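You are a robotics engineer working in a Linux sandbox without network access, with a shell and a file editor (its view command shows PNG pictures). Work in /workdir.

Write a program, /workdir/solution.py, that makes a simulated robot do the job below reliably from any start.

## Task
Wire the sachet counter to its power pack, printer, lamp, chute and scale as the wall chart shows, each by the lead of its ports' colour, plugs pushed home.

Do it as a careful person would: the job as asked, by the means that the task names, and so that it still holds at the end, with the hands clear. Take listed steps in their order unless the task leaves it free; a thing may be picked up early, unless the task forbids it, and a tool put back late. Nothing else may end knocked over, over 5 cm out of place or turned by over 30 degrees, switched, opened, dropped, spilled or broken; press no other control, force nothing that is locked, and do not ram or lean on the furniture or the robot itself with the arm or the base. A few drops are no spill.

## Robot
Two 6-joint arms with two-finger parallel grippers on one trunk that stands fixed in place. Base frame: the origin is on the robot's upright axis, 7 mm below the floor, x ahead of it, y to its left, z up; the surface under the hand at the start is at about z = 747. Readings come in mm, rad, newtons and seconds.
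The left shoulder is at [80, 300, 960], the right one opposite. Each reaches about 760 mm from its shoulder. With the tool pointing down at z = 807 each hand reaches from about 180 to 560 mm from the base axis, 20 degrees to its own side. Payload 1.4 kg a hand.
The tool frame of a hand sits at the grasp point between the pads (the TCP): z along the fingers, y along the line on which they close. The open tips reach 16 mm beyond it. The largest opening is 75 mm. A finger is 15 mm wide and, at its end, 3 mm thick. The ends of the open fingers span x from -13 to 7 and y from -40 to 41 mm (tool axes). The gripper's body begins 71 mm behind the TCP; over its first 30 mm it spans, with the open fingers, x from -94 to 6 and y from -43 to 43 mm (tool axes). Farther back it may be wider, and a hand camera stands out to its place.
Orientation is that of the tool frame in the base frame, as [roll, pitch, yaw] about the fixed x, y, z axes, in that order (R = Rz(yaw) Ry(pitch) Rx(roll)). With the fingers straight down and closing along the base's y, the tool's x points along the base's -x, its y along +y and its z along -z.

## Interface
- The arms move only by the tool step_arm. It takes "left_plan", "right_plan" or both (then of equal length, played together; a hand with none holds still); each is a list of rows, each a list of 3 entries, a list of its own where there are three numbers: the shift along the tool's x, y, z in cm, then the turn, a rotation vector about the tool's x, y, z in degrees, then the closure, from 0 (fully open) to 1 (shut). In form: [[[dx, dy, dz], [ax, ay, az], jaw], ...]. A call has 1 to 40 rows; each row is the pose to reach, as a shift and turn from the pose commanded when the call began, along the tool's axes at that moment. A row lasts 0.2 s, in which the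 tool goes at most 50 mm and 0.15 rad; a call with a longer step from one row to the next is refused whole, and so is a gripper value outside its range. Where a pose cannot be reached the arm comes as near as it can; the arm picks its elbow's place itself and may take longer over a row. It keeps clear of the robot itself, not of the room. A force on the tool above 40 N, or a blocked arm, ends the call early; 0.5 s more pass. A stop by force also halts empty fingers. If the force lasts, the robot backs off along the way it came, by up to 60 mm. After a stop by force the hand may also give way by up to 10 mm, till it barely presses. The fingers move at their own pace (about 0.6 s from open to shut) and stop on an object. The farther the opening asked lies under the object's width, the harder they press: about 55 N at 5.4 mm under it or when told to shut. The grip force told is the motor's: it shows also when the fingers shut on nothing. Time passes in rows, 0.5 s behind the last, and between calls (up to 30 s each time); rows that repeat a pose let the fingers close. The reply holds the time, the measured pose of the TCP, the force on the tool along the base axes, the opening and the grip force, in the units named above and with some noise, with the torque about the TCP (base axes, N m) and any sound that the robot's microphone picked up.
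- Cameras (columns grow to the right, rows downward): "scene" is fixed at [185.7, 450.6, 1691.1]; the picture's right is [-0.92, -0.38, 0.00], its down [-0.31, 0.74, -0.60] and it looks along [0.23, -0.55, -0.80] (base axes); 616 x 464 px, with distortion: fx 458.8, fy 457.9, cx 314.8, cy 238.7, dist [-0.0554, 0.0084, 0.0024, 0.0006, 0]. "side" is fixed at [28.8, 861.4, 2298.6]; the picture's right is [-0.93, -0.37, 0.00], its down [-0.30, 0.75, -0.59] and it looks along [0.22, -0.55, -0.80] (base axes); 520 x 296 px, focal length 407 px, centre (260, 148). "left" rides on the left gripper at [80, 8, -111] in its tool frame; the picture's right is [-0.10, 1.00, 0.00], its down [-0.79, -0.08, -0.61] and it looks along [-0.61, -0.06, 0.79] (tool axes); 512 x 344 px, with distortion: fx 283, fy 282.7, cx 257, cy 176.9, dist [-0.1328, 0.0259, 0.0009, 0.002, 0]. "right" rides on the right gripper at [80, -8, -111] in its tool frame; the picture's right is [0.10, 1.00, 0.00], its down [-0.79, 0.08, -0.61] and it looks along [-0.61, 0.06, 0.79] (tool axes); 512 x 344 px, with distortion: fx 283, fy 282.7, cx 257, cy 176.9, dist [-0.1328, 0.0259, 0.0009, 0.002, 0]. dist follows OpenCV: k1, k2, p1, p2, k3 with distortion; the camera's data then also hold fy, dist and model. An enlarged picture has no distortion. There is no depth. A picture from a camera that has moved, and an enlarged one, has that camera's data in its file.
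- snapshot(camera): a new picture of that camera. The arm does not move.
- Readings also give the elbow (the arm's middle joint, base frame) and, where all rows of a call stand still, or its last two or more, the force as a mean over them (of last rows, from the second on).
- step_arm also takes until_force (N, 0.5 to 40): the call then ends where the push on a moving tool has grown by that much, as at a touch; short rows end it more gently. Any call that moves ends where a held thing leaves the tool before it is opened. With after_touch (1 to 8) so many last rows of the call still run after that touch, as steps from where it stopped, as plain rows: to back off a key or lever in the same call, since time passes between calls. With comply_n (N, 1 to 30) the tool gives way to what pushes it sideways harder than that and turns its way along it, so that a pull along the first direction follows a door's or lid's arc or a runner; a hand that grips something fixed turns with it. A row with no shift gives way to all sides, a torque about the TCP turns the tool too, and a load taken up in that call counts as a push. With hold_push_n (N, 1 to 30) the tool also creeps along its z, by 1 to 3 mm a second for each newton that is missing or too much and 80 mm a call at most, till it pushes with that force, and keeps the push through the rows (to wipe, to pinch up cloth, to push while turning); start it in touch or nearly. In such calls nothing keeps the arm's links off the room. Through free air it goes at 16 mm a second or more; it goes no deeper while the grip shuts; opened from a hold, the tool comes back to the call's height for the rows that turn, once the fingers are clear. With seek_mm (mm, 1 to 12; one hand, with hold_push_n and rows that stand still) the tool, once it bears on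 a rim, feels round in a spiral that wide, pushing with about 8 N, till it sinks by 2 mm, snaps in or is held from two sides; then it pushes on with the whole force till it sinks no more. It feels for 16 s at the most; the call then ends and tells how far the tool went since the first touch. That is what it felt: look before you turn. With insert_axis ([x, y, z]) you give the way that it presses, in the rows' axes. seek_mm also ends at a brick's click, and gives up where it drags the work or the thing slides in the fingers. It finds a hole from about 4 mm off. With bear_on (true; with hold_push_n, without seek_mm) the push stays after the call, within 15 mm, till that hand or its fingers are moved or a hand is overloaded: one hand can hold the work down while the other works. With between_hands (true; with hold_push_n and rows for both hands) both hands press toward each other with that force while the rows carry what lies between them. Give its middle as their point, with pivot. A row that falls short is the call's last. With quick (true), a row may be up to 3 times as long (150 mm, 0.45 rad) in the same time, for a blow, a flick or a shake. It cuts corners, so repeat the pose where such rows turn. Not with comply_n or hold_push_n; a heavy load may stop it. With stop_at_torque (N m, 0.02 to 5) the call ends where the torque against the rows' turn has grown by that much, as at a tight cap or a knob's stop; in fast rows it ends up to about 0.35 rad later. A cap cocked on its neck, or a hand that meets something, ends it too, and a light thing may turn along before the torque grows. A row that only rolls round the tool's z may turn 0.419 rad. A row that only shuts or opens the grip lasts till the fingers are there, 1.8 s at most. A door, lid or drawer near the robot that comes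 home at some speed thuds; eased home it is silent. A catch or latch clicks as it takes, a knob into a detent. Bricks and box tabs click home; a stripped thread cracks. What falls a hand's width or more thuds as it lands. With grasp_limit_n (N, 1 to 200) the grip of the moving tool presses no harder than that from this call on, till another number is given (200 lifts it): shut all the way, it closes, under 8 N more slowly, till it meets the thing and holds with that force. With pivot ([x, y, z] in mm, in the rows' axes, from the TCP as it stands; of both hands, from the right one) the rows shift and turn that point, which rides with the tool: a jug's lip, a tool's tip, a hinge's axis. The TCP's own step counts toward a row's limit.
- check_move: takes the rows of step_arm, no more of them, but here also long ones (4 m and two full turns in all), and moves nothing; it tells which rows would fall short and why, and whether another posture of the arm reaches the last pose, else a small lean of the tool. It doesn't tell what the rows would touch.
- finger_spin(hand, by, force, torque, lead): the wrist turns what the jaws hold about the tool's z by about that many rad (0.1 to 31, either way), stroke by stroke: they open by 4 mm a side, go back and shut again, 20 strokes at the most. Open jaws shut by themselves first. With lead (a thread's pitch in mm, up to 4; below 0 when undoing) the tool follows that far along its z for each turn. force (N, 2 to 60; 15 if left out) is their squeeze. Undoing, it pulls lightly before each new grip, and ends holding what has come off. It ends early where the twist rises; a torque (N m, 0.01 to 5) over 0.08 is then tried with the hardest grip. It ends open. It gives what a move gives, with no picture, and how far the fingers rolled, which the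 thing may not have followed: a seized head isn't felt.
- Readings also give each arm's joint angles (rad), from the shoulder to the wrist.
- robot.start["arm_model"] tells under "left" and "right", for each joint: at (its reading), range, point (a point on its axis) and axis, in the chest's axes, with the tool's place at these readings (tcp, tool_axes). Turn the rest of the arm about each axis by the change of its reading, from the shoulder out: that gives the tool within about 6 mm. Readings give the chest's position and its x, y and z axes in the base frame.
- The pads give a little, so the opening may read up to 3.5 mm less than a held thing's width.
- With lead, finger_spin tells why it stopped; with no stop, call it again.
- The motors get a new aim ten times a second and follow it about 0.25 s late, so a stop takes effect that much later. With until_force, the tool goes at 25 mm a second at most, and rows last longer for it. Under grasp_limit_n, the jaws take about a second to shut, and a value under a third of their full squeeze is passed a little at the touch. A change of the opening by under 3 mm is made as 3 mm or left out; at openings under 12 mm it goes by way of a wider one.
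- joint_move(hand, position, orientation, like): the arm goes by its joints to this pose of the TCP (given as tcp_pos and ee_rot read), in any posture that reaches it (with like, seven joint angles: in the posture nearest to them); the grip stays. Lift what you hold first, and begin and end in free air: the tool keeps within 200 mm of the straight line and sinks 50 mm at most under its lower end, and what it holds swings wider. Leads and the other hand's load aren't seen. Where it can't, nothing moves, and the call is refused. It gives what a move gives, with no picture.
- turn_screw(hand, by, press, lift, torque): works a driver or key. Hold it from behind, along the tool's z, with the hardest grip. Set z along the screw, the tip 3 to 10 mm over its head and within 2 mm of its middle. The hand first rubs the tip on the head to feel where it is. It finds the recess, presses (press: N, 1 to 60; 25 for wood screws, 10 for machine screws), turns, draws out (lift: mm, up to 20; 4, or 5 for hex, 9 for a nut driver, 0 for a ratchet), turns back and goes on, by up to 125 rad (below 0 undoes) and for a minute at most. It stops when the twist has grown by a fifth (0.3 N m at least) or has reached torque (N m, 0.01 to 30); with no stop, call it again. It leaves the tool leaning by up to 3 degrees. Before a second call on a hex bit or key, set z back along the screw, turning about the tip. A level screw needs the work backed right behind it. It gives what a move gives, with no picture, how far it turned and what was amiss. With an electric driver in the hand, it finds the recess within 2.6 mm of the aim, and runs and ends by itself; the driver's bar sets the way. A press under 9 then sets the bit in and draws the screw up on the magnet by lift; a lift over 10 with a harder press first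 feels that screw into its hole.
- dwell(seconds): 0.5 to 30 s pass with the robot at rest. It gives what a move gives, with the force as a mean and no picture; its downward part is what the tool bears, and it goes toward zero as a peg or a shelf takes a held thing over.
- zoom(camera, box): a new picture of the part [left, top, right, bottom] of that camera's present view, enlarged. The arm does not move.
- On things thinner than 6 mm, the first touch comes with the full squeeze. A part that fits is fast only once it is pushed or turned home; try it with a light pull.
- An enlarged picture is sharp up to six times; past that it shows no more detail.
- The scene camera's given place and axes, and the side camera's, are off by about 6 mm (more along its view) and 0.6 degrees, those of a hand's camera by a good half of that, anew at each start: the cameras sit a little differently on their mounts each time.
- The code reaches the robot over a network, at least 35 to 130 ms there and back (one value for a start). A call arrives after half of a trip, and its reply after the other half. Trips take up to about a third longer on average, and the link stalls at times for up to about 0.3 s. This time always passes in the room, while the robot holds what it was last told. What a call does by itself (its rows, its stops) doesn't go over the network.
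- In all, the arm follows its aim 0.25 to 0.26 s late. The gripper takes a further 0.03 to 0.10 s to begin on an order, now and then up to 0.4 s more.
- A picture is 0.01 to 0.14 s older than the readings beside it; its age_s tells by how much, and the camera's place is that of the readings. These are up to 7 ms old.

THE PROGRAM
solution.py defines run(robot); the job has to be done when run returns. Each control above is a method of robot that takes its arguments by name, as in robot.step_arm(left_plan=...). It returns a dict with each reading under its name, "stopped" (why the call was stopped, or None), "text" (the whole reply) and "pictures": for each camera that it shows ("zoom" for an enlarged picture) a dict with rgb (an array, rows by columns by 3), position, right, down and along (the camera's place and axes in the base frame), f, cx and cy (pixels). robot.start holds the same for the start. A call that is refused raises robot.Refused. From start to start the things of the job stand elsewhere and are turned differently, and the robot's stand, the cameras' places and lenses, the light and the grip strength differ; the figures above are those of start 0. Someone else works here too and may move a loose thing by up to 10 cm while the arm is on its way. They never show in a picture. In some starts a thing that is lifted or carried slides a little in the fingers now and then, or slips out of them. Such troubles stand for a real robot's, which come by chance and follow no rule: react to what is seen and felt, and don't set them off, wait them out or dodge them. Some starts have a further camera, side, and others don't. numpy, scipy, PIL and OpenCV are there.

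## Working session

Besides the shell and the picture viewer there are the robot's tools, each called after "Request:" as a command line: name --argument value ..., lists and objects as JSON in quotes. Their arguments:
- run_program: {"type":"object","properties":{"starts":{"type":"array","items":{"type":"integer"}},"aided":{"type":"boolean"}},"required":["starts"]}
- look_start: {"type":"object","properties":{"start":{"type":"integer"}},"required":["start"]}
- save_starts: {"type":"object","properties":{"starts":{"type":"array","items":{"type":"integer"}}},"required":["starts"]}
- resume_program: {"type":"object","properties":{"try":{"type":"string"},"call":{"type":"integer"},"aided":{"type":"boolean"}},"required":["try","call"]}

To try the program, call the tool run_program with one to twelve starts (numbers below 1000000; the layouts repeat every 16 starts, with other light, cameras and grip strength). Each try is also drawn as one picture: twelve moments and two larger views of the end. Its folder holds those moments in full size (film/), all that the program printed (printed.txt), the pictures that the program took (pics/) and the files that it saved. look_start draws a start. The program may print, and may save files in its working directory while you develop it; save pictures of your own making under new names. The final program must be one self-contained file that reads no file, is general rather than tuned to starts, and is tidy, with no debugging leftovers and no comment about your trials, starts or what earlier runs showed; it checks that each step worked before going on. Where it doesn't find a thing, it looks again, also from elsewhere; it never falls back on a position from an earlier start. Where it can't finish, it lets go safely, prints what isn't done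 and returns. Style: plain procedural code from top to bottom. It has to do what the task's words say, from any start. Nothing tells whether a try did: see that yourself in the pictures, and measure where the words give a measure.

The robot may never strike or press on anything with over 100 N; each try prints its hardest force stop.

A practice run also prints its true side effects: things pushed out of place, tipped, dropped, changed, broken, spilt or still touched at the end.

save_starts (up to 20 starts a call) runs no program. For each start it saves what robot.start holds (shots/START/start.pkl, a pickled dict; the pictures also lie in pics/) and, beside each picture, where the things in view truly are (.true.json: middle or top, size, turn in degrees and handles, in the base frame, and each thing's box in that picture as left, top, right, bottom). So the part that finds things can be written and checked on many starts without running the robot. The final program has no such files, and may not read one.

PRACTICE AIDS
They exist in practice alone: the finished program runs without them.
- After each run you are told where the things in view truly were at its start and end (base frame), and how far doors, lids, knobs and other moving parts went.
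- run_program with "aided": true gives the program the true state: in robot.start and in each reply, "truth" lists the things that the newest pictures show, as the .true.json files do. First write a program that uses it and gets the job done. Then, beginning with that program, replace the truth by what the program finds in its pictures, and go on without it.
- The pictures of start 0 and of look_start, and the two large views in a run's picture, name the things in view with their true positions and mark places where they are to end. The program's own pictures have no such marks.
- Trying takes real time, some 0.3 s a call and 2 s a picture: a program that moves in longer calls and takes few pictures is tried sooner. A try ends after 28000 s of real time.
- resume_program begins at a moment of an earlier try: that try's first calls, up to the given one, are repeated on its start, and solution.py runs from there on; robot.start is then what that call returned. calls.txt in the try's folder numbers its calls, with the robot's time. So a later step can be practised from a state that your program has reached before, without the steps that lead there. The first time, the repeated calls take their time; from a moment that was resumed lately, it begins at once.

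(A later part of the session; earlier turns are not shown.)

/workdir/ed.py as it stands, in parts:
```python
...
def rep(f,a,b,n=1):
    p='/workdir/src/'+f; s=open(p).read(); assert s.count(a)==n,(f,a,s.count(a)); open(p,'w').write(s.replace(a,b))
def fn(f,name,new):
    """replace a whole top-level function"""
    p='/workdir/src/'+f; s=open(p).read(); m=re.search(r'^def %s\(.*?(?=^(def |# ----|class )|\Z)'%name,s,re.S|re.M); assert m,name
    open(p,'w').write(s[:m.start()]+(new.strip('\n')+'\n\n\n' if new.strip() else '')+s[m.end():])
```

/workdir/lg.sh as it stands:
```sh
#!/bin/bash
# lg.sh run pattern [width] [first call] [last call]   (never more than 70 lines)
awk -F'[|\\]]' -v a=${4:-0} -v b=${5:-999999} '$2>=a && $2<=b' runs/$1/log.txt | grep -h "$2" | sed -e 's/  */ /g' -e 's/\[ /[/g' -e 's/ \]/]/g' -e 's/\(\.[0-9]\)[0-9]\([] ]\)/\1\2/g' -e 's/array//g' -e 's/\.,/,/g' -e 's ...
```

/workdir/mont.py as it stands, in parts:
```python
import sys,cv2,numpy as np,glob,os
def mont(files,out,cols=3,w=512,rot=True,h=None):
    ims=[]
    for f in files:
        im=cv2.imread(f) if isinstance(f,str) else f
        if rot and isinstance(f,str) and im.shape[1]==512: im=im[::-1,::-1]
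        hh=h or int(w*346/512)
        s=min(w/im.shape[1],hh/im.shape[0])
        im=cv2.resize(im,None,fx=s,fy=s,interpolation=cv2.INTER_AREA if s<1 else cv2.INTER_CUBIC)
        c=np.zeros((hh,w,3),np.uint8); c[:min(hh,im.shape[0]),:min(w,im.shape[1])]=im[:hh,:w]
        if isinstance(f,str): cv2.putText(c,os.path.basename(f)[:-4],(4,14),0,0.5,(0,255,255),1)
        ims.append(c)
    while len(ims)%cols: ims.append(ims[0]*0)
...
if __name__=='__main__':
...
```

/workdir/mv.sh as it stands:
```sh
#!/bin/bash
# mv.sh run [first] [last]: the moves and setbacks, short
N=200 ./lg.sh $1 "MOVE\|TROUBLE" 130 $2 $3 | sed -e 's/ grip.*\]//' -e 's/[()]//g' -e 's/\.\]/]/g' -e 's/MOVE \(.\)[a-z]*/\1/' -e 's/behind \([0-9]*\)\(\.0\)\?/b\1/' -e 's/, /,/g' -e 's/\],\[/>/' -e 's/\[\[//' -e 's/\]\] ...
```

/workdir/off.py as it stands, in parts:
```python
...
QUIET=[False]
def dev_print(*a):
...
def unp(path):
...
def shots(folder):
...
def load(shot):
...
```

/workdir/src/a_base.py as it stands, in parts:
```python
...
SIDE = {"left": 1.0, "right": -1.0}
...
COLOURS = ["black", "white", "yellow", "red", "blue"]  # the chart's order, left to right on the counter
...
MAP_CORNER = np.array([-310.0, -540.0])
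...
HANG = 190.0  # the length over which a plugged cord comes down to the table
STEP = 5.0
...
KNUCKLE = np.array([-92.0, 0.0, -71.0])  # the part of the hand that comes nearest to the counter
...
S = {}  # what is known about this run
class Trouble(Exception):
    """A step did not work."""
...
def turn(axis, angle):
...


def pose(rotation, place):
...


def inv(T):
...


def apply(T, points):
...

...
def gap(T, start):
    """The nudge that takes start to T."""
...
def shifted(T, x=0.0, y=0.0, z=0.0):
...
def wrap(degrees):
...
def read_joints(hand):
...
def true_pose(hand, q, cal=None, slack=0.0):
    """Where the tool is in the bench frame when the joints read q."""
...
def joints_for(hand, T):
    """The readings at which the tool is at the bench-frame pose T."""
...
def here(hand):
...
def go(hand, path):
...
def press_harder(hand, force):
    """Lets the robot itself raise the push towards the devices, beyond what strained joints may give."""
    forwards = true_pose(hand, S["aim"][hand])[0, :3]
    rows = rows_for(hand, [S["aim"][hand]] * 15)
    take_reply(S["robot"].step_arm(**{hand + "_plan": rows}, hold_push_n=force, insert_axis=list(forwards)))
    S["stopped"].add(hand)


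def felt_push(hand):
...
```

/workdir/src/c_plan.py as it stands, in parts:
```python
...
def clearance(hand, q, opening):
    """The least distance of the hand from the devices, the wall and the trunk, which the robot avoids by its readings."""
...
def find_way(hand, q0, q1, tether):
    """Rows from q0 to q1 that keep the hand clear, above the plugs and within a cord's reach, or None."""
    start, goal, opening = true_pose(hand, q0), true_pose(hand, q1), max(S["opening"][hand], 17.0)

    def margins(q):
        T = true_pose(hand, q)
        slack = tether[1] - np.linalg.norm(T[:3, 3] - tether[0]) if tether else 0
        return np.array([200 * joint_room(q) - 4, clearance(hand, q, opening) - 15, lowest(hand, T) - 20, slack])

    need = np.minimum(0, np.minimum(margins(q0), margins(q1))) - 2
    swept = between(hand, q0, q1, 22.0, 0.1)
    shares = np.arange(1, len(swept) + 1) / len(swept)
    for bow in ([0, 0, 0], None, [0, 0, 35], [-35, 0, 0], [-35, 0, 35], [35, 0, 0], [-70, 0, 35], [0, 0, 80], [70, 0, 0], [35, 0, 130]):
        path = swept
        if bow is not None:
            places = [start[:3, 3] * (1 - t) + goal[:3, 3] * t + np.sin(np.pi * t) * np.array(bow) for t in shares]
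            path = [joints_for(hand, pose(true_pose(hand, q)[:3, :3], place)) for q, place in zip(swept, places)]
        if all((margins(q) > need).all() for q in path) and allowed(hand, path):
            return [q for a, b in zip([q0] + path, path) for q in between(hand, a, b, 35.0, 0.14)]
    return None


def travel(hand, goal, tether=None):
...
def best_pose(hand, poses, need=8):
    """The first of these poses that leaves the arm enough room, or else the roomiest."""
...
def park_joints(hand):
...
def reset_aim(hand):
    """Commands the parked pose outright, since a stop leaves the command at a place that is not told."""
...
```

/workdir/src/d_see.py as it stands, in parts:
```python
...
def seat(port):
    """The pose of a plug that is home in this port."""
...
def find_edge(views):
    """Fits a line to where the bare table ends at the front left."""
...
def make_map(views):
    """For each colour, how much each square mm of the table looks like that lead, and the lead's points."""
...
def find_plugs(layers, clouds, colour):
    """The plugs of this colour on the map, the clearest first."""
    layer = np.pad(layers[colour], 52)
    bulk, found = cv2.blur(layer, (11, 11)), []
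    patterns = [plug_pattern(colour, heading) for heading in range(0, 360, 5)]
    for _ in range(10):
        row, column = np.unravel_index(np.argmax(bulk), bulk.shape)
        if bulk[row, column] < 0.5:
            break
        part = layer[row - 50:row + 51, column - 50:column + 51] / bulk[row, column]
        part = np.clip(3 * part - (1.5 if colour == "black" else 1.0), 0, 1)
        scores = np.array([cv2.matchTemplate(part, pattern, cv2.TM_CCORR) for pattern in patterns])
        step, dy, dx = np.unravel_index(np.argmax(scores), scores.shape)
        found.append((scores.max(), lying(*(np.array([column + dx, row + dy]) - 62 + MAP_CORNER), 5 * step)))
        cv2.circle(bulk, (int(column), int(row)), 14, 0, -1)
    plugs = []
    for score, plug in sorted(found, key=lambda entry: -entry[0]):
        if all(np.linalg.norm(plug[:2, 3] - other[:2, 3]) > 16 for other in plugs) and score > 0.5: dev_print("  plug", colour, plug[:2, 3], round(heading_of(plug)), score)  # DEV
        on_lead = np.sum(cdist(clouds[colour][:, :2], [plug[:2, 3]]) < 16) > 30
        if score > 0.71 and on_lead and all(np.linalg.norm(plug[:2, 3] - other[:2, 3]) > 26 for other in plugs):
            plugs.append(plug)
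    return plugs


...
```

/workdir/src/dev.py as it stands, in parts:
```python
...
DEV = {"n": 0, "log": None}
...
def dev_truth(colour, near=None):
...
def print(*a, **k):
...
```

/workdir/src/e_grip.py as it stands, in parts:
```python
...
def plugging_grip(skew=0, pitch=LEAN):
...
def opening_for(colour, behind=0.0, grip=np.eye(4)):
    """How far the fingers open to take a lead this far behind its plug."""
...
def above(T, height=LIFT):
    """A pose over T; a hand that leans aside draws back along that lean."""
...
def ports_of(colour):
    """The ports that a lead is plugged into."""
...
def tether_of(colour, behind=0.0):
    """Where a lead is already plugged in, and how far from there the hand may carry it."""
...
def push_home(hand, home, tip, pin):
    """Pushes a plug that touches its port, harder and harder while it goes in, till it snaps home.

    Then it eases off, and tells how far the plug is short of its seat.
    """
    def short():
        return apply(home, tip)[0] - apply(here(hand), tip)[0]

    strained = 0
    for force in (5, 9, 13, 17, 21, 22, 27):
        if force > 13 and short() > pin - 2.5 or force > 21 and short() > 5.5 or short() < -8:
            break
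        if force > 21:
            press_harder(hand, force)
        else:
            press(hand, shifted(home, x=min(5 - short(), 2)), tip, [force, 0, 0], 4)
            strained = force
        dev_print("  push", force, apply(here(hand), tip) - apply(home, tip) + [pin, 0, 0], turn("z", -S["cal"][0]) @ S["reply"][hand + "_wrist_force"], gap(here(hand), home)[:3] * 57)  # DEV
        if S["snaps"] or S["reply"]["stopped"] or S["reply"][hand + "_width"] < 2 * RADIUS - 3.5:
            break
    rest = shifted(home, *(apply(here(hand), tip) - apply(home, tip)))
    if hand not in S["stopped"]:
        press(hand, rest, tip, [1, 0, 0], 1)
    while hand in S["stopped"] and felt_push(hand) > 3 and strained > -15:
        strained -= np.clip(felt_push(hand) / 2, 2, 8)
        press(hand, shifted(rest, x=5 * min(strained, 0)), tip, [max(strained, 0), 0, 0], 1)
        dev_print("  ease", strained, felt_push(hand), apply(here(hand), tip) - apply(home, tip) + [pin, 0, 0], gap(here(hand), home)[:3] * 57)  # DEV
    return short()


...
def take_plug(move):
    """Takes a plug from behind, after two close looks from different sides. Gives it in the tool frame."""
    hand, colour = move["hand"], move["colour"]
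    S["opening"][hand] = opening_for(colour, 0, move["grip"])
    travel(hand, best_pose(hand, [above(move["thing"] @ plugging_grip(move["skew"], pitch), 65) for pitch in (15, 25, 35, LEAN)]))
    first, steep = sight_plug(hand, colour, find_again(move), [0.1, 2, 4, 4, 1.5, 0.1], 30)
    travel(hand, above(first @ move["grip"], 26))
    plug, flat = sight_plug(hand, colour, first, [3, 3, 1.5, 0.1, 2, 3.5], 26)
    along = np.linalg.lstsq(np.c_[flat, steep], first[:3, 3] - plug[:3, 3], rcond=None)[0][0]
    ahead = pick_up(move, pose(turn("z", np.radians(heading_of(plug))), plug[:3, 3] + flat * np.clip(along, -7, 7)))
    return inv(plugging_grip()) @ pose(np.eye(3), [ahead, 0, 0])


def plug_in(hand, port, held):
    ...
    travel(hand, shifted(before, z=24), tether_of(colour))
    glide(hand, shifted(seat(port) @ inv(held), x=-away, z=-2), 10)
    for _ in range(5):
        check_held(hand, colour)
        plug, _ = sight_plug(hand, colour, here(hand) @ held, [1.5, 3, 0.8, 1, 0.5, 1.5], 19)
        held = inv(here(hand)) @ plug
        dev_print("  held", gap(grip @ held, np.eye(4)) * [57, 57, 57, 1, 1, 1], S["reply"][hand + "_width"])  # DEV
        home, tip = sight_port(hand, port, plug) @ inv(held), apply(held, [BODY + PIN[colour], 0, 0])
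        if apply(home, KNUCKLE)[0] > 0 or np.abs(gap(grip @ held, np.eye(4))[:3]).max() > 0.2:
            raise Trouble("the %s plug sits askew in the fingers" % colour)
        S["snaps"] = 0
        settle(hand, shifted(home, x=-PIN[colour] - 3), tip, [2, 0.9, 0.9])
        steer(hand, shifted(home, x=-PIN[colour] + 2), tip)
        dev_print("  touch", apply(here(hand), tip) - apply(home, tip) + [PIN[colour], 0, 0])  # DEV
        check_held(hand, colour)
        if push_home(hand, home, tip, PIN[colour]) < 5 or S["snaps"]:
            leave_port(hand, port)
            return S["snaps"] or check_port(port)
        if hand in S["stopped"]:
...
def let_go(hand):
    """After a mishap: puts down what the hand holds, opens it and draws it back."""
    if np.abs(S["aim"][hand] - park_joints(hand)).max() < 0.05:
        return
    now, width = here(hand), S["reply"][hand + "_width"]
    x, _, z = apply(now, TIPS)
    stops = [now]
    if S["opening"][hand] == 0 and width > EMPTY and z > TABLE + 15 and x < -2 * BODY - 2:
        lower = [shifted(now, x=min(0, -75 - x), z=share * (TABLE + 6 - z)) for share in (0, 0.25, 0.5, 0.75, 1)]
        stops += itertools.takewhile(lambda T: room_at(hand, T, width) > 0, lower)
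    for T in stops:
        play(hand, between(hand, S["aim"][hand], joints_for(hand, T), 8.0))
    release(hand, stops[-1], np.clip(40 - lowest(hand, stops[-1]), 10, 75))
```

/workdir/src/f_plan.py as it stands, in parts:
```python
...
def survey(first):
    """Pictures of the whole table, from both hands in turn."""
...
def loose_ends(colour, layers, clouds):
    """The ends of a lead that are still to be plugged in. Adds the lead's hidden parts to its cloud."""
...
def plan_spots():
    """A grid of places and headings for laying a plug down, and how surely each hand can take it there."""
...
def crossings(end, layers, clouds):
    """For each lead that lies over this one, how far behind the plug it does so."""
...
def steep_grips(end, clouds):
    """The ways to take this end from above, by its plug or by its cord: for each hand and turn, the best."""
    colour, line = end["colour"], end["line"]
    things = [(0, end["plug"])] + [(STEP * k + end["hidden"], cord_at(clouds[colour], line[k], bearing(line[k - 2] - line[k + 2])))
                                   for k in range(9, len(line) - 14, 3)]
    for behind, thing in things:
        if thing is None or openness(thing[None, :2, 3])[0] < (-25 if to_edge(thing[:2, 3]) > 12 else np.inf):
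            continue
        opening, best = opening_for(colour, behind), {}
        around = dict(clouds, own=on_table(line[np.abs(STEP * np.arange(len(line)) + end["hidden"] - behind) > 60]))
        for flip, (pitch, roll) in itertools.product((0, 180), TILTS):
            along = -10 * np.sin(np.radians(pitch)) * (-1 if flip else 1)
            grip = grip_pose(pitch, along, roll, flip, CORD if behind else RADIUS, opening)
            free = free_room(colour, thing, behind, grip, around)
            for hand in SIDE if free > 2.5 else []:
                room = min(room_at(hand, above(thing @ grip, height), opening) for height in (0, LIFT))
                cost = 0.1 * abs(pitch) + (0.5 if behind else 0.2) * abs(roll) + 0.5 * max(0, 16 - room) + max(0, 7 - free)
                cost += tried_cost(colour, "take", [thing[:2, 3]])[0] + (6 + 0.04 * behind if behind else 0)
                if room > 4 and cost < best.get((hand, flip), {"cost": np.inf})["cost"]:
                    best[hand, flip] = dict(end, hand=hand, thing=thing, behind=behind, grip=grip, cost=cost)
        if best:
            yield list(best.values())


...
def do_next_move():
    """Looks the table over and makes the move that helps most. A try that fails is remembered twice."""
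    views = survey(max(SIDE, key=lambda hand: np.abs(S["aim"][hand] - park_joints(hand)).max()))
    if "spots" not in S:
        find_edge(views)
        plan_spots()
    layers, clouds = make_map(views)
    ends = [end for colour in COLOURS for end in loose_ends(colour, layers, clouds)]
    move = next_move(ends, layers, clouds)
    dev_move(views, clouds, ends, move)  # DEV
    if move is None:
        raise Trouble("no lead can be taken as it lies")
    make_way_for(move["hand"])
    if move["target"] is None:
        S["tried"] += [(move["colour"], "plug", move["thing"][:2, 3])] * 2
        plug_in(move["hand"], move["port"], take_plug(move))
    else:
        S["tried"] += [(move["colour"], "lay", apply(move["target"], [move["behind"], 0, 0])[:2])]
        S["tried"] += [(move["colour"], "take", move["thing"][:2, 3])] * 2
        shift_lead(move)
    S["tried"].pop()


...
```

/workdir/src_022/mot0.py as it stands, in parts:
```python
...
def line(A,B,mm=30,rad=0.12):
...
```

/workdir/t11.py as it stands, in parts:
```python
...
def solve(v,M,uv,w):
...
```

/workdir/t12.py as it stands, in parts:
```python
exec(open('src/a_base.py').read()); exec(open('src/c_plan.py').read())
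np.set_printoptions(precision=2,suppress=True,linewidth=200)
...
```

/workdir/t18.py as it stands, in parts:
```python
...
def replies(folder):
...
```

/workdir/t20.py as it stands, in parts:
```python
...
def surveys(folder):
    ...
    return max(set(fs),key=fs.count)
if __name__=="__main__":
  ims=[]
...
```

View /workdir/v/m.png

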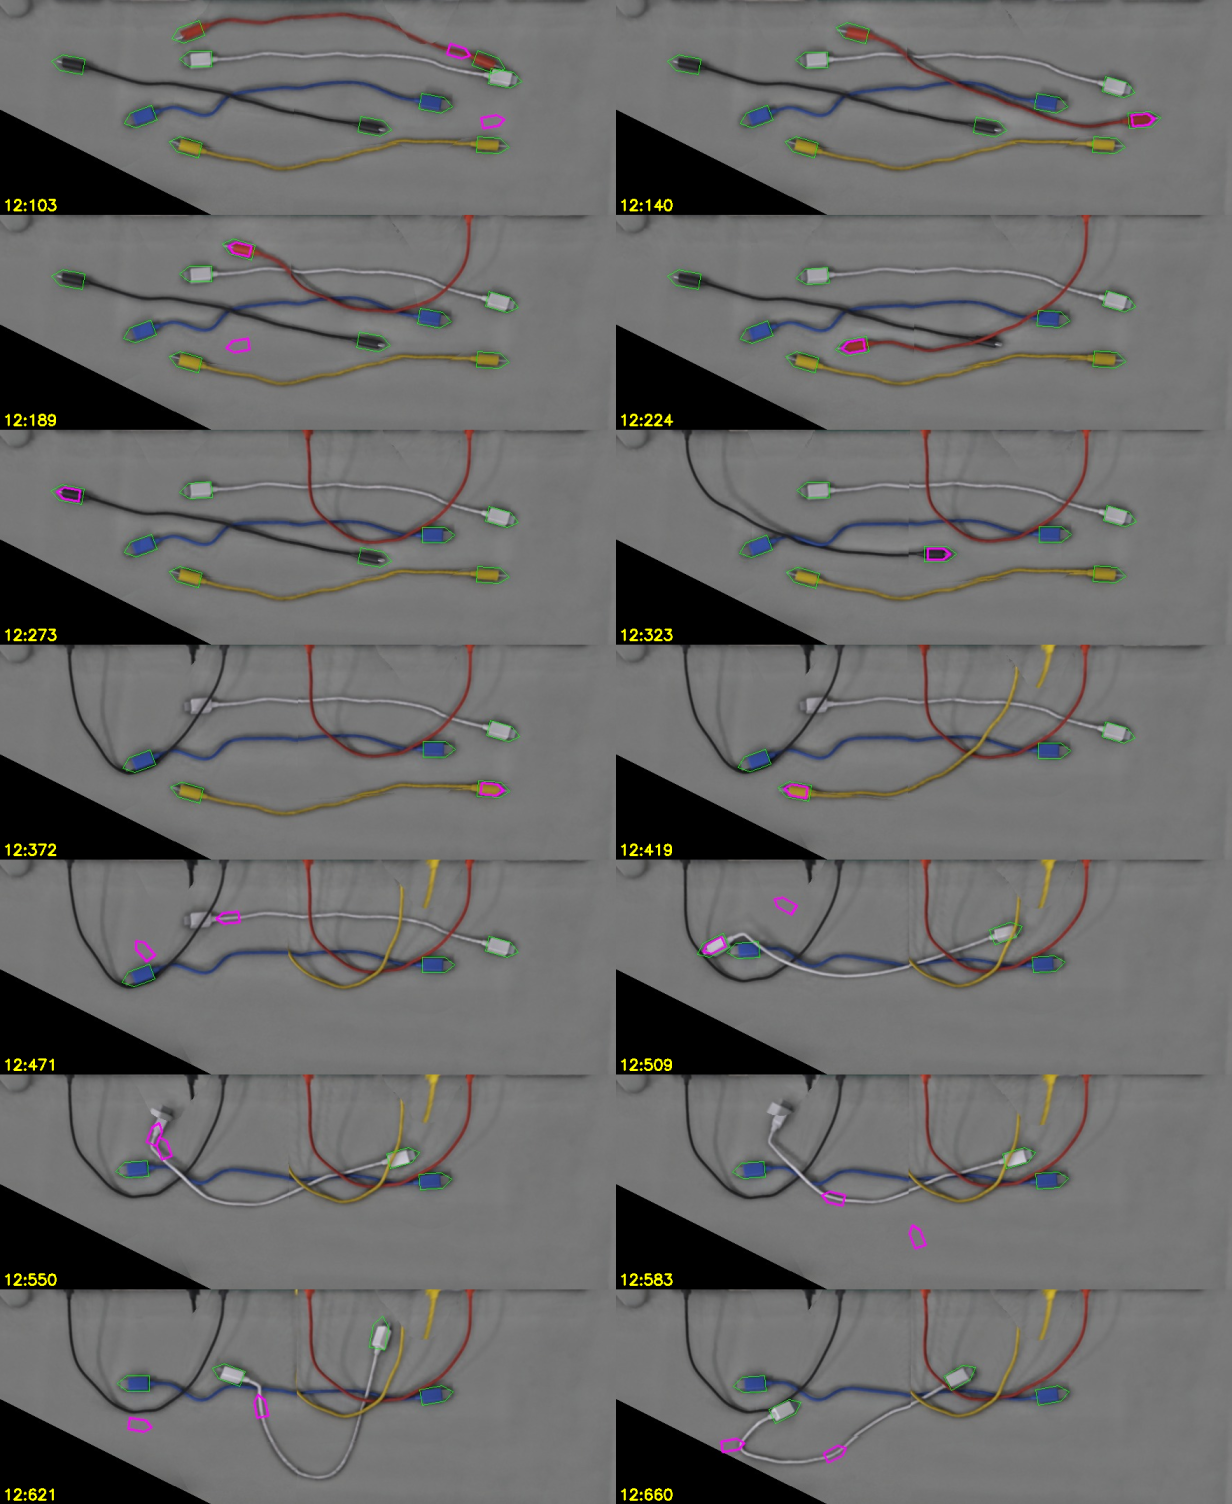

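```bash
cd /workdir && cp -r src src_023 && cat t34.py t22.py && python3 - <<'E'
from t20 import *
sv=surveys('023_start12')
print(len(sv))
v=[load(s) for s in sv[8]]
print([ (t['name']) for t in S['reply'].get('truth')])
for c in COLOURS: print(c,dev_truth(c))
print([t for t in S['reply']['truth'] if 'white' in t['name']])
E
```

```text
# plug detections against the truth in the surveys; white clouds
from t20 import *
import off
LOG=[]
off.dev_print=lambda *a: LOG.append(a) if a[0]=='  plug' else None
ims=[]; stats={c:[0,0] for c in COLOURS}; T={c:[] for c in COLOURS}; Fs={c:[] for c in COLOURS}
step=int(os.environ.get('STEP',4))
for folder in sys.argv[1:]:
    edge=None; svs=surveys(folder)
    for sv in svs[int(os.environ.get('OFF',0))::step]:
        views=[load(s) for s in sv]
        if edge is None: find_edge(views); edge=S['edge']
        S['edge']=edge
        L,C=make_map(views); P=[]
        for c in COLOURS:
            LOG.clear(); found=find_plugs(L,C,c); done=[]; sc=[]
            for _,_,p,h,s in LOG:
                if not any(np.linalg.norm(p-q)<26 for q in done): done.append(p); sc.append(int(100*s))
            n=2-len(ports_of(c)); sc+=[0,0,0]; P+=found[:n]
            if len(C[c])>60: T[c]+=[(s,folder[-2:]+':%d'%sv[-1][0]) for s in sc[:n]]
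            if n: Fs[c].append((sc[n],folder[-2:]+':%d'%sv[-1][0]))
        if len(ports_of('white'))<2 and len(C['white'])>60:
            a,b=dev_map_image(views,C,P); b[(a==[0,255,0]).all(2)]=(0,255,0); b=b[:,170:930,::-1].copy(); cv2.putText(b,folder[-2:]+':%d'%sv[-1][0],(4,300),0,0.7,(0,255,255),2); ims.append(b)
for c in COLOURS: print(c,*['%d(%s)'%t for t in sorted(T[c])[:5]],'|',*['%d(%s)'%t for t in sorted(Fs[c])[-4:]])
ims=ims[::max(1,len(ims)//12)][:12]
while len(ims)%3: ims.append(ims[0]*0)
cv2.imwrite(os.environ.get('OUT','v/m.png'),cv2.resize(np.vstack([np.hstack(ims[i:i+3]) for i in range(0,len(ims),3)]),None,fx=0.7,fy=0.7,interpolation=cv2.INTER_AREA))
# show the close "again" views with their clouds
exec(open('off.py').read())
ims=[]
for a in sys.argv[1:]:
    r,ns=a.split(':'); L={s[0]:s for s in shots(r)}
    for n in map(int,ns.split(',')):
        v=load(L[n]); layers,clouds=make_map([v])
        QUIET[0]=True; P=[p for c in COLOURS for p in find_plugs(layers,clouds,c)]
        A,B=dev_map_image([v],clouds,P)
        m=B.sum(2)>0; ys,xs=np.nonzero(m); cy,cx=int(ys.mean()),int(xs.mean())
        A,B=[np.pad(i,((110,110),(110,110),(0,0)))[cy+20:cy+200,cx:cx+220] for i in (A,B)]
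        im=cv2.resize(v['image'].astype(np.uint8)[::-1,::-1],(268,180),interpolation=cv2.INTER_AREA)
        ims.append(np.hstack([im,A,B])[:,:,::-1])
while len(ims)%2: ims.append(ims[0]*0)
cv2.imwrite('v/m.png',np.vstack([np.hstack(ims[i:i+2]) for i in range(0,len(ims),2)]))
28
['black lead', 'black plug', 'black plug', 'white lead', 'white plug', 'white plug', 'yellow lead', 'yellow plug', 'yellow plug', 'red lead', 'red plug', 'red plug', 'blue lead', 'blue plug', 'blue plug', 'large check weight']
black [array([  1.69, 283.66,   2.62,  -1.59,  90.  ]), array([-5.17, 85.58,  2.62, -1.59, 91.  ])]
white [array([-79.44, 111.09, -30.38,  93.41,  90.  ]), array([-128.58, -313.32,  -30.38, -107.59,   90.  ])]
yellow [array([ -7.11, -13.69,   3.62,  -1.59,  89.  ]), array([ -11.74, -183.86,    2.62,   -1.59,   91.  ])]
red [array([ -8.12, -63.77,   2.62,  -1.59,  91.  ]), array([ -14.71, -270.91,    2.62,   -1.59,   90.  ])]
blue [array([-155.33,  194.57,  -30.38,  109.41,   90.  ]), array([-152.12, -220.15,  -30.38,  -93.59,   90.  ])]
[{'name': 'white lead', 'centre': [403.0, -111.0, 748.0], 'corners': [[393.0, 81.0, 752.0], [380.0, -302.0, 752.0], [380.0, -302.0, 752.0], [393.0, 81.0, 752.0]], 'top_z': 752.0}, {'name': 'white plug', 'centre': [390.0, 103.0, 752.0], 'size': [17.0, 13.0, 47.0], 'yaw': 8.0, 'tilt': 90, 'foot_top_z': [745.0, 758.0]}, {'name': 'white plug', 'centre': [375.0, -323.0, 752.0], 'size': [17.0, 13.0, 47.0], 'yaw': 167.0, 'tilt': 90, 'foot_top_z': [745.0, 758.0]}]
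```

```bash
cd /workdir && cat > t40.py <<'E'
# plugs that the surveys missed: per-view crops at the true place
from t20 import *
import re
QUIET[0]=True
cases=[]
for folder in sorted(glob.glob('runs/02[23]_*')):
    folder=folder[5:]; seen=[]
    for l in open(f'runs/{folder}/log.txt'):
        m=re.match(r'\[[\d.]+\|(\d+)\]\s+end (\w+) \d \[\s*(-?\d+)\.\s+(-?\d+)\.\] False',l)
        if m:
            p=np.array([int(m[3]),int(m[4])])
            if not any(c==m[2] and np.linalg.norm(p-q)<15 for c,q in seen): seen.append((m[2],p)); cases.append((folder,int(m[1]),m[2],p))
print(len(cases),{c:sum(k[2]==c for k in cases) for c in COLOURS})
pickle.dump(cases,open('missed.pkl','wb'))
ims=[]
for folder,n,c,p in cases:
    im=cv2.imread(f'runs/{folder}/dbg/{n:04d}_map.jpg')[:,:1080]; r,q=int(-4-p[0]),int(539-p[1])
    t=np.pad(im,((60,60),(60,60),(0,0)))[r:r+120,q:q+120].copy(); cv2.putText(t,'%d %s'%(len(ims),c[:3]),(2,116),0,0.45,(0,255,255),1); ims.append(t)
while len(ims)%11: ims.append(ims[0]*0)
cv2.imwrite('v/m.png',np.vstack([np.hstack(ims[i:i+11]) for i in range(0,len(ims),11)]))
E
python3 t40.py; cat runs/02[23]_*/log.txt | grep -c " end "
```

```text
25 {'black': 8, 'white': 14, 'yellow': 1, 'red': 0, 'blue': 2}
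2464
```

View /workdir/v/m.png

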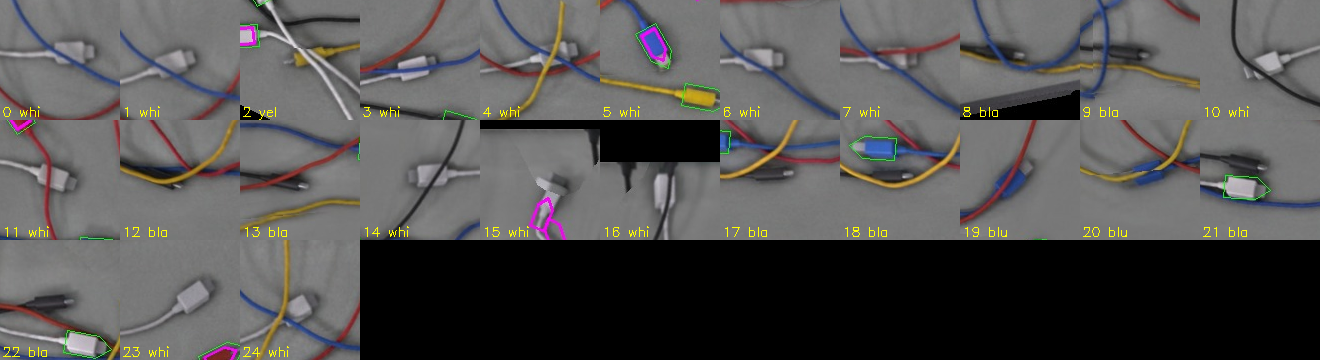

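```bash
cd /workdir && cat > t41.py <<'E'
from t20 import *
import off
LOG=[]
off.dev_print=lambda *a: LOG.append(a) if a[0]=='  plug' else None
cases=pickle.load(open('missed.pkl','rb')); ims=[]
def show(L,C,c,p,tag):
    LOG.clear(); f=find_plugs(L,C,c); r,q=int(p[1]-MAP_CORNER[1]),int(p[0]-MAP_CORNER[0])
    t=np.pad(L[c],50)[r:r+100,q:q+100]
    print(tag,c,'bulk %.2f'%cv2.blur(t,(11,11)).max(),[(round(float(a[4]),2),a[3],int(np.sum(cdist(C[c][:,:2],[a[2]])<16))) for a in LOG if np.linalg.norm(a[2]-p)<35],sum(np.linalg.norm(x[:2,3]-p)<35 for x in f))
    im=np.uint8(np.clip(t*200+30,0,255)); im=np.dstack([im]*3)
    for x in C[c]:
        u,v=int(x[0]-p[0]+50),int(x[1]-p[1]+50)
        if 0<=u<100 and 0<=v<100: im[v,u]=(0,0,255)
    ims.append(cv2.resize(im.transpose(1,0,2)[::-1,::-1],None,fx=2,fy=2,interpolation=cv2.INTER_NEAREST))
for i in (0,1,14,17,21,22,23):
    folder,n,c,p=cases[i]; sv=min(surveys(folder),key=lambda s:abs(s[-1][0]-n)); L,C=make_map([load(s) for s in sv]); show(L,C,c,p,i)
for folder,n,c,p in (('023_start9',788,'white',(-94,213)),('023_start9',816,'white',(-94,213)),('023_start9',911,'white',(-128,197))):
    s=[s for s in shots(folder) if s[0]>n][0]; L,C=make_map([load(s)]); show(L,C,c,np.array(p),n)
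cv2.imwrite('v/m.png',np.vstack([np.hstack(ims[:5]),np.hstack(ims[5:])]))
E
python3 t41.py; ./mv.sh 023_start11 | grep '!'; for s in 1 4 5 6 7 8 10; do echo == $s; ./mv.sh 023_start$s | grep '!'; done
```

```text
0 white bulk 0.67 [(0.75, -85, 61)] 1
1 white bulk 0.95 [(0.57, -65, 41)] 0
14 white bulk 0.90 [(0.59, 90, 93), (0.54, 90, 81)] 0
17 black bulk 0.77 [(0.71, -75, 14), (0.67, -75, 14)] 0
21 black bulk 0.95 [(0.63, -115, 113), (0.63, -100, 129), (0.62, -100, 121)] 0
22 black bulk 0.86 [(0.7, -85, 104), (0.65, -85, 104), (0.6, 85, 83)] 0
23 white bulk 0.81 [(0.94, -50, 21), (0.94, -50, 21)] 0
788 white bulk 0.68 [(0.92, 45, 24), (0.92, 45, 25)] 0
816 white bulk 0.65 [(0.92, 45, 25), (0.92, 45, 25)] 0
911 white bulk 0.71 [(0.94, 70, 27), (0.94, 70, 27)] 0
[233] r red 3 b0 -65,-167,35 0  ! red MOVED
[261] r red 3 b0 -65,-169,35 28  ! red MOVED
== 1
[416] l white 1 b0 -146,-3,-75 0  ! white plug sits askew in fingers
== 4
[548] l white 6 b0 -110,238,90 0  ! no room to take white lead
[580] l white 6 b0 -111,237,90 29  ! no room to take white lead
== 5
[801] l blue 4 b60 -58,-85,119>-120,-162,60 52  ! MISS blue lead
== 6
[936] l white 1 b0 -189,38,-85 2  ! white plug sits askew in fingers
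== 7
== 8
[833] l white 1 b0 -209,86,-75 0  ! white plug sits askew in fingers
== 10
[189] l white 1 b0 -62,-150,-65 12 s24 ! white plug sits askew in fingers
```

View /workdir/v/m.png

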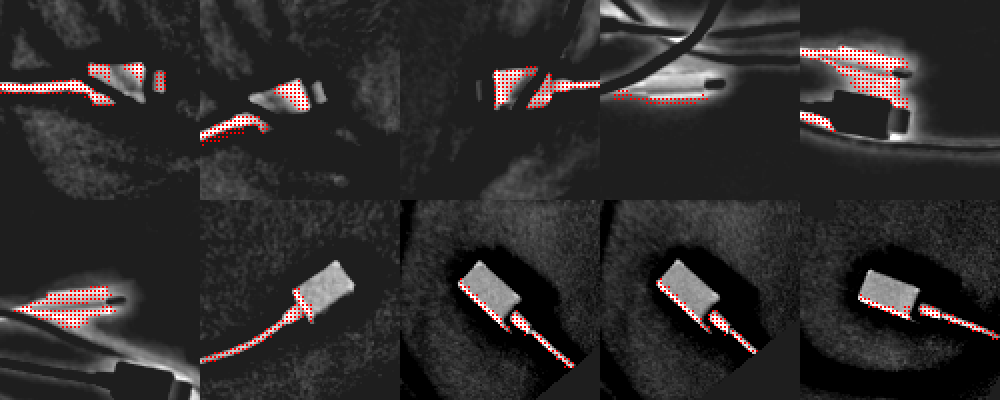

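```bash
cd /workdir && for f in runs/023_*; do grep -B4 "TROUBLE.*askew" $f/log.txt | grep " held" | sed "s/^/$(basename $f) /" | sed 's/  */ /g'; done; echo; cat runs/023_*/log.txt | grep " held" | sed 's/.*held//; s/[][]//g' | python3 -c "
import sys,numpy as np
a=np.loadtxt(sys.stdin); np.set_printoptions(precision=1,suppress=True)
for m in (a[:,6]<14,a[:,6]>=14): print(m.sum()); print(np.percentile(a[m],[2,16,50,84,98],axis=0))"; ./lg.sh 023_start4 "again\|fit\|TROUBLE\|MOVE" 150 548 600; ./lg.sh 023_start9 "push\|ease\|TROUBLE\|>>" 200 1158 1250 | head -30
```

```text
023_start0 [836.8|757] held [ 0.04 -6.26 0.98 4.56 -0.1 3.54] 16.0
023_start0 [1147.0|1032] held [ 0.51 -7.75 1.75 2.38 0.53 2.66] 16.0
023_start1 [517.0|435] held [-0.1 -4.08 -0.72 2.4 -0. 1.38] 16.0
023_start10 [238.9|209] held [-0.53 -6.27 0.31 3.18 -0.18 3.08] 16.2
023_start12 [1229.9|1003] held [-0.09 -4.77 -0.26 3.77 0.15 1.51] 16.3
023_start12 [1381.8|1128] held [ 0.24 -5.43 -0.65 3.37 0.27 0.63] 16.0
023_start6 [1111.0|963] held [ 0.19 -4.58 -0.63 3.17 0.08 0.61] 16.0
023_start8 [966.7|853] held [-0.47 -5.66 -0.44 3.04 0.12 1.54] 15.9

75
[[-0.9 -1.2 -0.8 -2.5 -0.5 -0.9 11.2]
 [-0.7 -0.8 -0.2 -0.1 -0.2 -0.3 11.4]
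 [-0.1 -0.2  0.   1.6  0.1  0.1 11.5]
 [ 0.4  0.3  0.4  3.4  0.4  0.5 11.7]
 [ 1.   4.9  0.8  5.8  0.7  1.  12. ]]
69
[[-0.9 -6.3 -0.8  0.2 -0.4 -0.8 15.8]
 [-0.4 -2.8 -0.6  1.9 -0.2 -0.3 16. ]
 [ 0.1  0.7 -0.1  3.   0.1  0.3 16. ]
 [ 0.6  2.5  0.5  6.5  0.4  2.2 16.2]
 [ 1.3  9.6  1.3  9.8  0.7  5.7 16.3]]
[548] MOVE left white 6 behind 0 [([-110, 238, 90.])] grip [0.7 0. -0.7] 0 
[553] again [4.9 -2. 9.] 50.0
[554] fit white [0.0 2.6 -1.7 -9.0 -0.3 -0.0] 1.38
[557] fit white [0.4 -1.5 0.9 -0. 1.3 1.5] 1.12
[557] TROUBLE no room to take the white lead
[580] MOVE left white 6 behind 0 [([-111, 237, 90.])] grip [0.7 0. -0.7] 29 
[585] again [0. 1. 10.] 50.0
[586] fit white [0.0 2.7 3.1 -8.7 0.7 -0.0] 1.37
[589] fit white [0.1 -2.5 0.8 -0.0 1.5 1.3] 1.17
[589] TROUBLE no room to take the white lead
[1186] push 5 [2.8 1.3 2.7] [-6.9 1.6 1.3] [0.0 0.2 -0.1]
[1187] push 9 [4.2 1.6 2.9] [-9.0 1.6 -0.9] [0.2 0.1 0.0]
[1188] push 13 [4.7 1.8 3.4] [-12.2 1.7 -0.9] [0.3 0.1 0.0]
[1189] push 17 [5.7 2.0 3.1] [-16.6 1.6 -0.7] [0.3 -0.1 0.1]
[1190] push 21 [5.7 2.4 3.2] [-18.9 1.2 -1.8] [0.3 -0.0 0.1]
[1191] >> ['heard: snap', 'stopped in row 2 (left hand): the force on the tool passed its limit at 40 N (the readings are from after the stop); the commanded pose is now the measured one']
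[1191] push 22 [3.3 0.9 -1.4] [-1.3 0.0 0.9] [0.1 0.8 -0.0]
[1201] TROUBLE no clear way for the left arm
[1215] TROUBLE no clear way for the left arm
[1216] >> ['left hand out of reach, approached as far as the arm can: row 15 (row 15: joint 4 at its end (1 is at the shoulder); short by 5.0 mm and 0.017 rad)']
```

```bash
cd /workdir && python3 - <<'E'
from ed import *
rep('d_see.py','if score > 0.71 and on_lead and all(','if score > (0.71 if on_lead else 0.85) and all(')
rep('a_base.py','''hold_push_n=force, insert_axis=list(forwards)))
''','''hold_push_n=force, insert_axis=list(forwards)))
    if S["reply"]["stopped"]:
        S["aim"][hand] = read_joints(hand)
''')
rep('e_grip.py','''    rest = shifted(home, *(apply(here(hand), tip) - apply(home, tip)))
''','''    rest = shifted(home, *(apply(here(hand), tip) - apply(home, tip)))
    if S["reply"]["stopped"]:
        strained = 0
''')
rep('e_grip.py','''        if apply(home, KNUCKLE)[0] > 0 or np.abs(gap(grip @ held, np.eye(4))[:3]).max() > 0.2:
            raise Trouble("the %s plug sits askew in the fingers" % colour)
''','''        lean = max(0, apply(home, KNUCKLE)[0] + 1) / apply(home, KNUCKLE)[2]
        if lean > 0.12 or np.abs(gap(grip @ held, np.eye(4))[:3]).max() > 0.2:
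            raise Trouble("the %s plug sits askew in the fingers" % colour)
        home = home @ pose(turn("y", -lean), tip - turn("y", -lean) @ tip)
        dev_print("  lean", lean * 57, apply(home, KNUCKLE)[0])  # DEV
''')
rep('e_grip.py','''    travel(hand, above(first @ move["grip"], 26))
''','''    move["grip"] = inv(first) @ best_pose(hand, [first @ plugging_grip(move["skew"] + more) for more in (0, 6, -6, 12, -12)], 6)
    S["opening"][hand] = opening_for(colour, 0, move["grip"])
    travel(hand, above(first @ move["grip"], 26))
''')
rep('c_plan.py','''    for bow in ([0, 0, 0], None, [0, 0, 35], [-35, 0, 0], [-35, 0, 35], [35, 0, 0], [-70, 0, 35], [0, 0, 80], [70, 0, 0], [35, 0, 130]):
''','''    bows = [0, 0, 0], None, [0, 0, 35], [-35, 0, 0], [-35, 0, 35], [35, 0, 0], [-70, 0, 35], [0, 0, 80], [70, 0, 0], [35, 0, 130]
    for least, bow in itertools.product((need, np.minimum(need, [0, -12, 0, 0])), bows):
''')
rep('c_plan.py','(margins(q) > need).all()','(margins(q) > least).all()')
fn('c_plan.py','park','''
def is_parked(hand):
    return np.abs(S["aim"][hand] - park_joints(hand)).max() < 0.05


def park(hand):
    """Takes an arm out of the way. Where no way is found, the robot picks its own."""
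    if not is_parked(hand):
        path = find_way(hand, S["aim"][hand], park_joints(hand), None)
        if path:
            go(hand, path + path[-1:])
    if hand in S["stopped"] or not is_parked(hand):
        reset_aim(hand)
''')
rep('e_grip.py','if np.abs(S["aim"][hand] - park_joints(hand)).max() < 0.05:','if is_parked(hand):')
rep('f_plan.py','views = survey(max(SIDE, key=lambda hand: np.abs(S["aim"][hand] - park_joints(hand)).max()))','views = survey(min(SIDE, key=is_parked))')
rep('f_plan.py','for k in range(9, len(line) - 14, 3)]','for k in range(9, len(line) - int((HANG if ports_of(colour) else 70) / STEP), 3)]')
E
cat > t42.py <<'E'
# find_way to the port from the recorded states
from off import *
R=unp('runs/023_start0/replies.pkl'); sh=shots('023_start0')
import off
off.allowed=lambda hand,path: print('  min clear',round(min(clearance(hand,q,17) for q in path)),'top',round(max(true_pose(hand,q)[2,3] for q in path))) or True
import re
for l in open('runs/023_start0/log.txt'):
    if 'TROUBLE no clear' in l:
        n=int(re.match(r'\[[\d.]+\|(\d+)',l)[1]); load([s for s in sh if s[0]<=n][-1]); aim=[r for r in R if r[0]<=n][-1][1]['right']; S['opening']['right']=0
        held=inv(plugging_grip())
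        before=best_pose('right',[shifted(seat(9)@inv(held),x=x) for x in (-55,-45,-35,-25)])
        print(n,find_way('right',aim,joints_for('right',shifted(before,z=24)),tether_of('blue')) is not None)
home=seat(1)@plugging_grip(); tip=apply(inv(plugging_grip()),[23,0,0]); print(apply(home,KNUCKLE), apply(home @ pose(turn("y", -.05), tip - turn("y", -.05) @ tip),KNUCKLE))
E
python3 t42.py
```

```text
  min clear 6 top 40
107 True
  min clear 3 top 72
189 True
  min clear 5 top 40
269 True
  min clear 6 top 40
311 True
  min clear 7 top 39
393 True
  min clear 6 top 119
577 True
  min clear 7 top 41
659 True
  min clear 11 top 117
1148 True
  min clear 5 top 40
1230 True
  min clear 9 top 41
1311 True
[ -5.64  50.   124.06] [-11.82  50.   123.18]
```

```bash
cd /workdir && mkdir -p cache && cat > t43.py <<'E'
# cache ends and clouds of all surveys of the given runs
from t20 import *
import re
QUIET[0]=True
for folder in sys.argv[1:]:
    if os.path.exists(f'cache/{folder}.pkl'): continue
    moves={}; last=None
    for l in open(f'runs/{folder}/log.txt'):
        m=re.match(r'\[[\d.]+\|(\d+)\] MOVE (\w+) (\w+) (\d) behind ([\d.]+) (.*) grip',l)
        if m:
            v=np.array(re.findall(r'-?\d+\.',m[6]),float).reshape(-1,3); last=moves[int(m[1])]=dict(hand=m[2],colour=m[3],port=int(m[4]),behind=float(m[5]),thing=v[0],target=v[1] if len(v)>1 else None,ok=True)
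        elif 'TROUBLE' in l and last and 'no lead' not in l: last['ok']=False
    out=[]; keep=None
    for sv in surveys(folder):
        views=[load(s) for s in sv]
        if keep is None: find_edge(views); plan_spots(); keep={k:S[k] for k in ("edge","spots","handy")}
        S.update(keep); L,C=make_map(views); raw=dict(C); ends=[e for c in COLOURS for e in loose_ends(c,L,C)]
        for e in ends: e['over']=crossings(e,L,C)
        out.append(dict(n=sv[-1][0],S=dict(S),ends=ends,clouds=C,move=moves.get(sv[-1][0])))
    pickle.dump(out,open(f'cache/{folder}.pkl','wb'))
E
(python3 t43.py 023_start{12,9,1,4,5,6} 022_start{0,1,2} & python3 t43.py 023_start{0,13,7,8,10,11} 022_start{3,4,5}; wait); ls cache
```

```text
Still running in the background as job /tmp/bash_jobs.1000/2da7cdf21928 (pid 6529).
```

```bash
cd /workdir && cat > t44.py <<'E'
from off import *
def drag(line, held, fixed, shifts, turns, P, T=24):
    nodes = line[::3] @ [1, 1j]
    count = len(nodes) - 1
    chain, bends = np.tri(count + 1, count, -1) - (np.arange(count) < held), np.diff(np.eye(count), axis=0)
    first = np.unwrap(np.angle(np.diff(nodes)))
    springs, clamp = P['k'] * bends.T @ bends, np.diag(1e6 * (np.arange(count) == held))
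    friction = np.ones(count + 1); friction[[0, -1]] = P['plug']
    friction *= np.clip(np.abs(np.arange(count + 1) - held) / P['air'], 0, 1) ** P['pw']
    friction[-2:] += 1000 * fixed
    angles, now, speed = first + 0 * turns[:, None], nodes + 0 * turns[:, None], np.zeros((len(turns), count + 1))
    L = np.abs(np.diff(nodes))
    for share in np.minimum(1, np.arange(1, T + 4) / T):
        links = L * np.exp(1j * angles)
        weight = friction / (speed + P['eps'])
        slip = nodes[held] + share * shifts[:, None] + links @ chain.T - now
        J = 1j * chain * links[:, None]
        JW = J.conj().transpose(0, 2, 1) * weight[:, None]
        pull = (JW @ slip[..., None]).real[..., 0] + (angles - P['keep'] * first) @ springs + (angles - first - share * turns[:, None]) @ clamp
        step = np.linalg.solve((JW @ J).real + springs + clamp, pull[..., None])[..., 0]
        angles = angles - step / np.maximum(1, np.abs(step).max(1, keepdims=True) / 0.3)
        new = nodes[held] + share * shifts[:, None] + L * np.exp(1j * angles) @ chain.T
        now, speed = new, np.abs(new - now)
    return np.stack([now.real, now.imag], -1)
def cases():
    out=[]
    for f in sorted(glob.glob('cache/*.pkl')):
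        D=pickle.load(open(f,'rb'))
        for a,b in zip(D,D[1:]):
            m=a['move']
            if not m or m['target'] is None or not m['ok']: continue
            e=[e for e in a['ends'] if e['port']==m['port']]; e2=[x for x in b['ends'] if x['colour']==m['colour']]
            if not e or not e2: continue
            e=e[0]; line=e['line']; k=int(np.argmin(np.linalg.norm(line[::3]-m['thing'][:2],axis=1)))
            if abs(15*k-m['behind'])>30 or min(len(line),len(e2[0]['line']))<72: continue
            after=min([x['line'] for x in e2],key=lambda l:np.linalg.norm(l[3*k]-m['target'][:2])+0.1*np.linalg.norm(l[-1]-line[-1]))
            out.append(dict(name=f[8:-4].replace('_start','/')+':%d'%a['n'],line=line,k=k,fixed=len(e2)==1,shift=(m['target'][:2]-m['thing'][:2])@[1,1j],turn=np.radians(wrap(m['target'][2]-m['thing'][2])),after=after,others=np.concatenate([a['clouds'][c] for c in COLOURS if c!=m['colour']])))
    return out
def predict(c,P): return drag(c['line'],c['k'],c['fixed'],np.array([c['shift']]),np.array([c['turn']]),P)[0]
def err(c,P):
    p=predict(c,P); a=c['after']; t=np.arange(len(p))*3/(len(c['line'])-1)*(len(a)-1)
    return np.linalg.norm(p-np.array([np.interp(t,np.arange(len(a)),x) for x in a.T]).T,axis=1)
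if __name__=='__main__':
    C=cases(); print(len(C),sum(c['k']>0 for c in C),sum(c['fixed'] for c in C))
    P=dict(k=1000.,plug=8.,air=6.,pw=2.,eps=0.3,keep=0.5)
    loss=lambda P:np.mean([np.sqrt(np.sqrt(np.mean(err(c,P)**2))) for c in C])**2
    best=loss(P); print(best)
    for f in (3,2,1.5,1.2):
        for key in P:
            for g in (f,1/f):
                while True:
                    Q=dict(P); Q[key]*=g
                    if key=='keep' and Q[key]>1: break
                    l=loss(Q)
                    if l<best-0.02: best,P=l,Q
                    else: break
        print(round(best,1),{k:round(v,2) for k,v in P.items()})
    pickle.dump((P,C),open('cordfit.pkl','wb'))
E
```

```text
(no output)
```

```bash
cd /workdir && ls cache | wc -l && time python3 t44.py && cat > t45.py <<'E'
from t44 import *
P,C=pickle.load(open('cordfit.pkl','rb')); ims=[]
C=[c for c in C if (c['k']>0)==(sys.argv[1]=='c')]
for c in C[:36]:
    im=np.full((320,860,3),255,np.uint8); px=lambda p:np.int32(np.c_[390-p[:,1],-p[:,0]])
    for p in px(c['others']): cv2.circle(im,tuple(map(int,p)),1,(225,225,225),-1)
    for l,col in ((c['line'],(120,120,120)),(c['after'],(0,160,0)),(predict(c,P),(0,0,255))):
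        cv2.polylines(im,[px(l)],False,col,3); cv2.circle(im,tuple(map(int,px(l)[0])),8,col,-1)
    g=c['line'][3*c['k']]; a,b=px(np.array([g,g+[c['shift'].real,c['shift'].imag]])); cv2.arrowedLine(im,tuple(map(int,a)),tuple(map(int,b)),(255,0,0),2)
    cv2.putText(im,c['name']+' %d'%wrap(np.degrees(c['turn'])),(4,310),0,1,(0,0,0),2); im[-2:]=0; im[:,-2:]=0; ims.append(im)
while len(ims)%4: ims.append(ims[0]*0)
cv2.imwrite('v/m.png',cv2.resize(np.vstack([np.hstack(ims[i:i+4]) for i in range(0,len(ims),4)]),None,fx=0.42,fy=0.42,interpolation=cv2.INTER_AREA))
E
python3 t45.py c
```

```text
18
157 82 96
27.660577842555025
23.7 {'k': 9000.0, 'plug': 24.0, 'air': 18.0, 'pw': 2.0, 'eps': 0.3, 'keep': 0.5}
23.4 {'k': 9000.0, 'plug': 24.0, 'air': 18.0, 'pw': 1.0, 'eps': 0.3, 'keep': 1.0}
23.3 {'k': 9000.0, 'plug': 24.0, 'air': 18.0, 'pw': 0.67, 'eps': 0.45, 'keep': 0.67}
23.1 {'k': 9000.0, 'plug': 24.0, 'air': 21.6, 'pw': 0.67, 'eps': 0.38, 'keep': 0.8}
real	0m13.152s
user	0m13.016s
sys	0m0.084s
```

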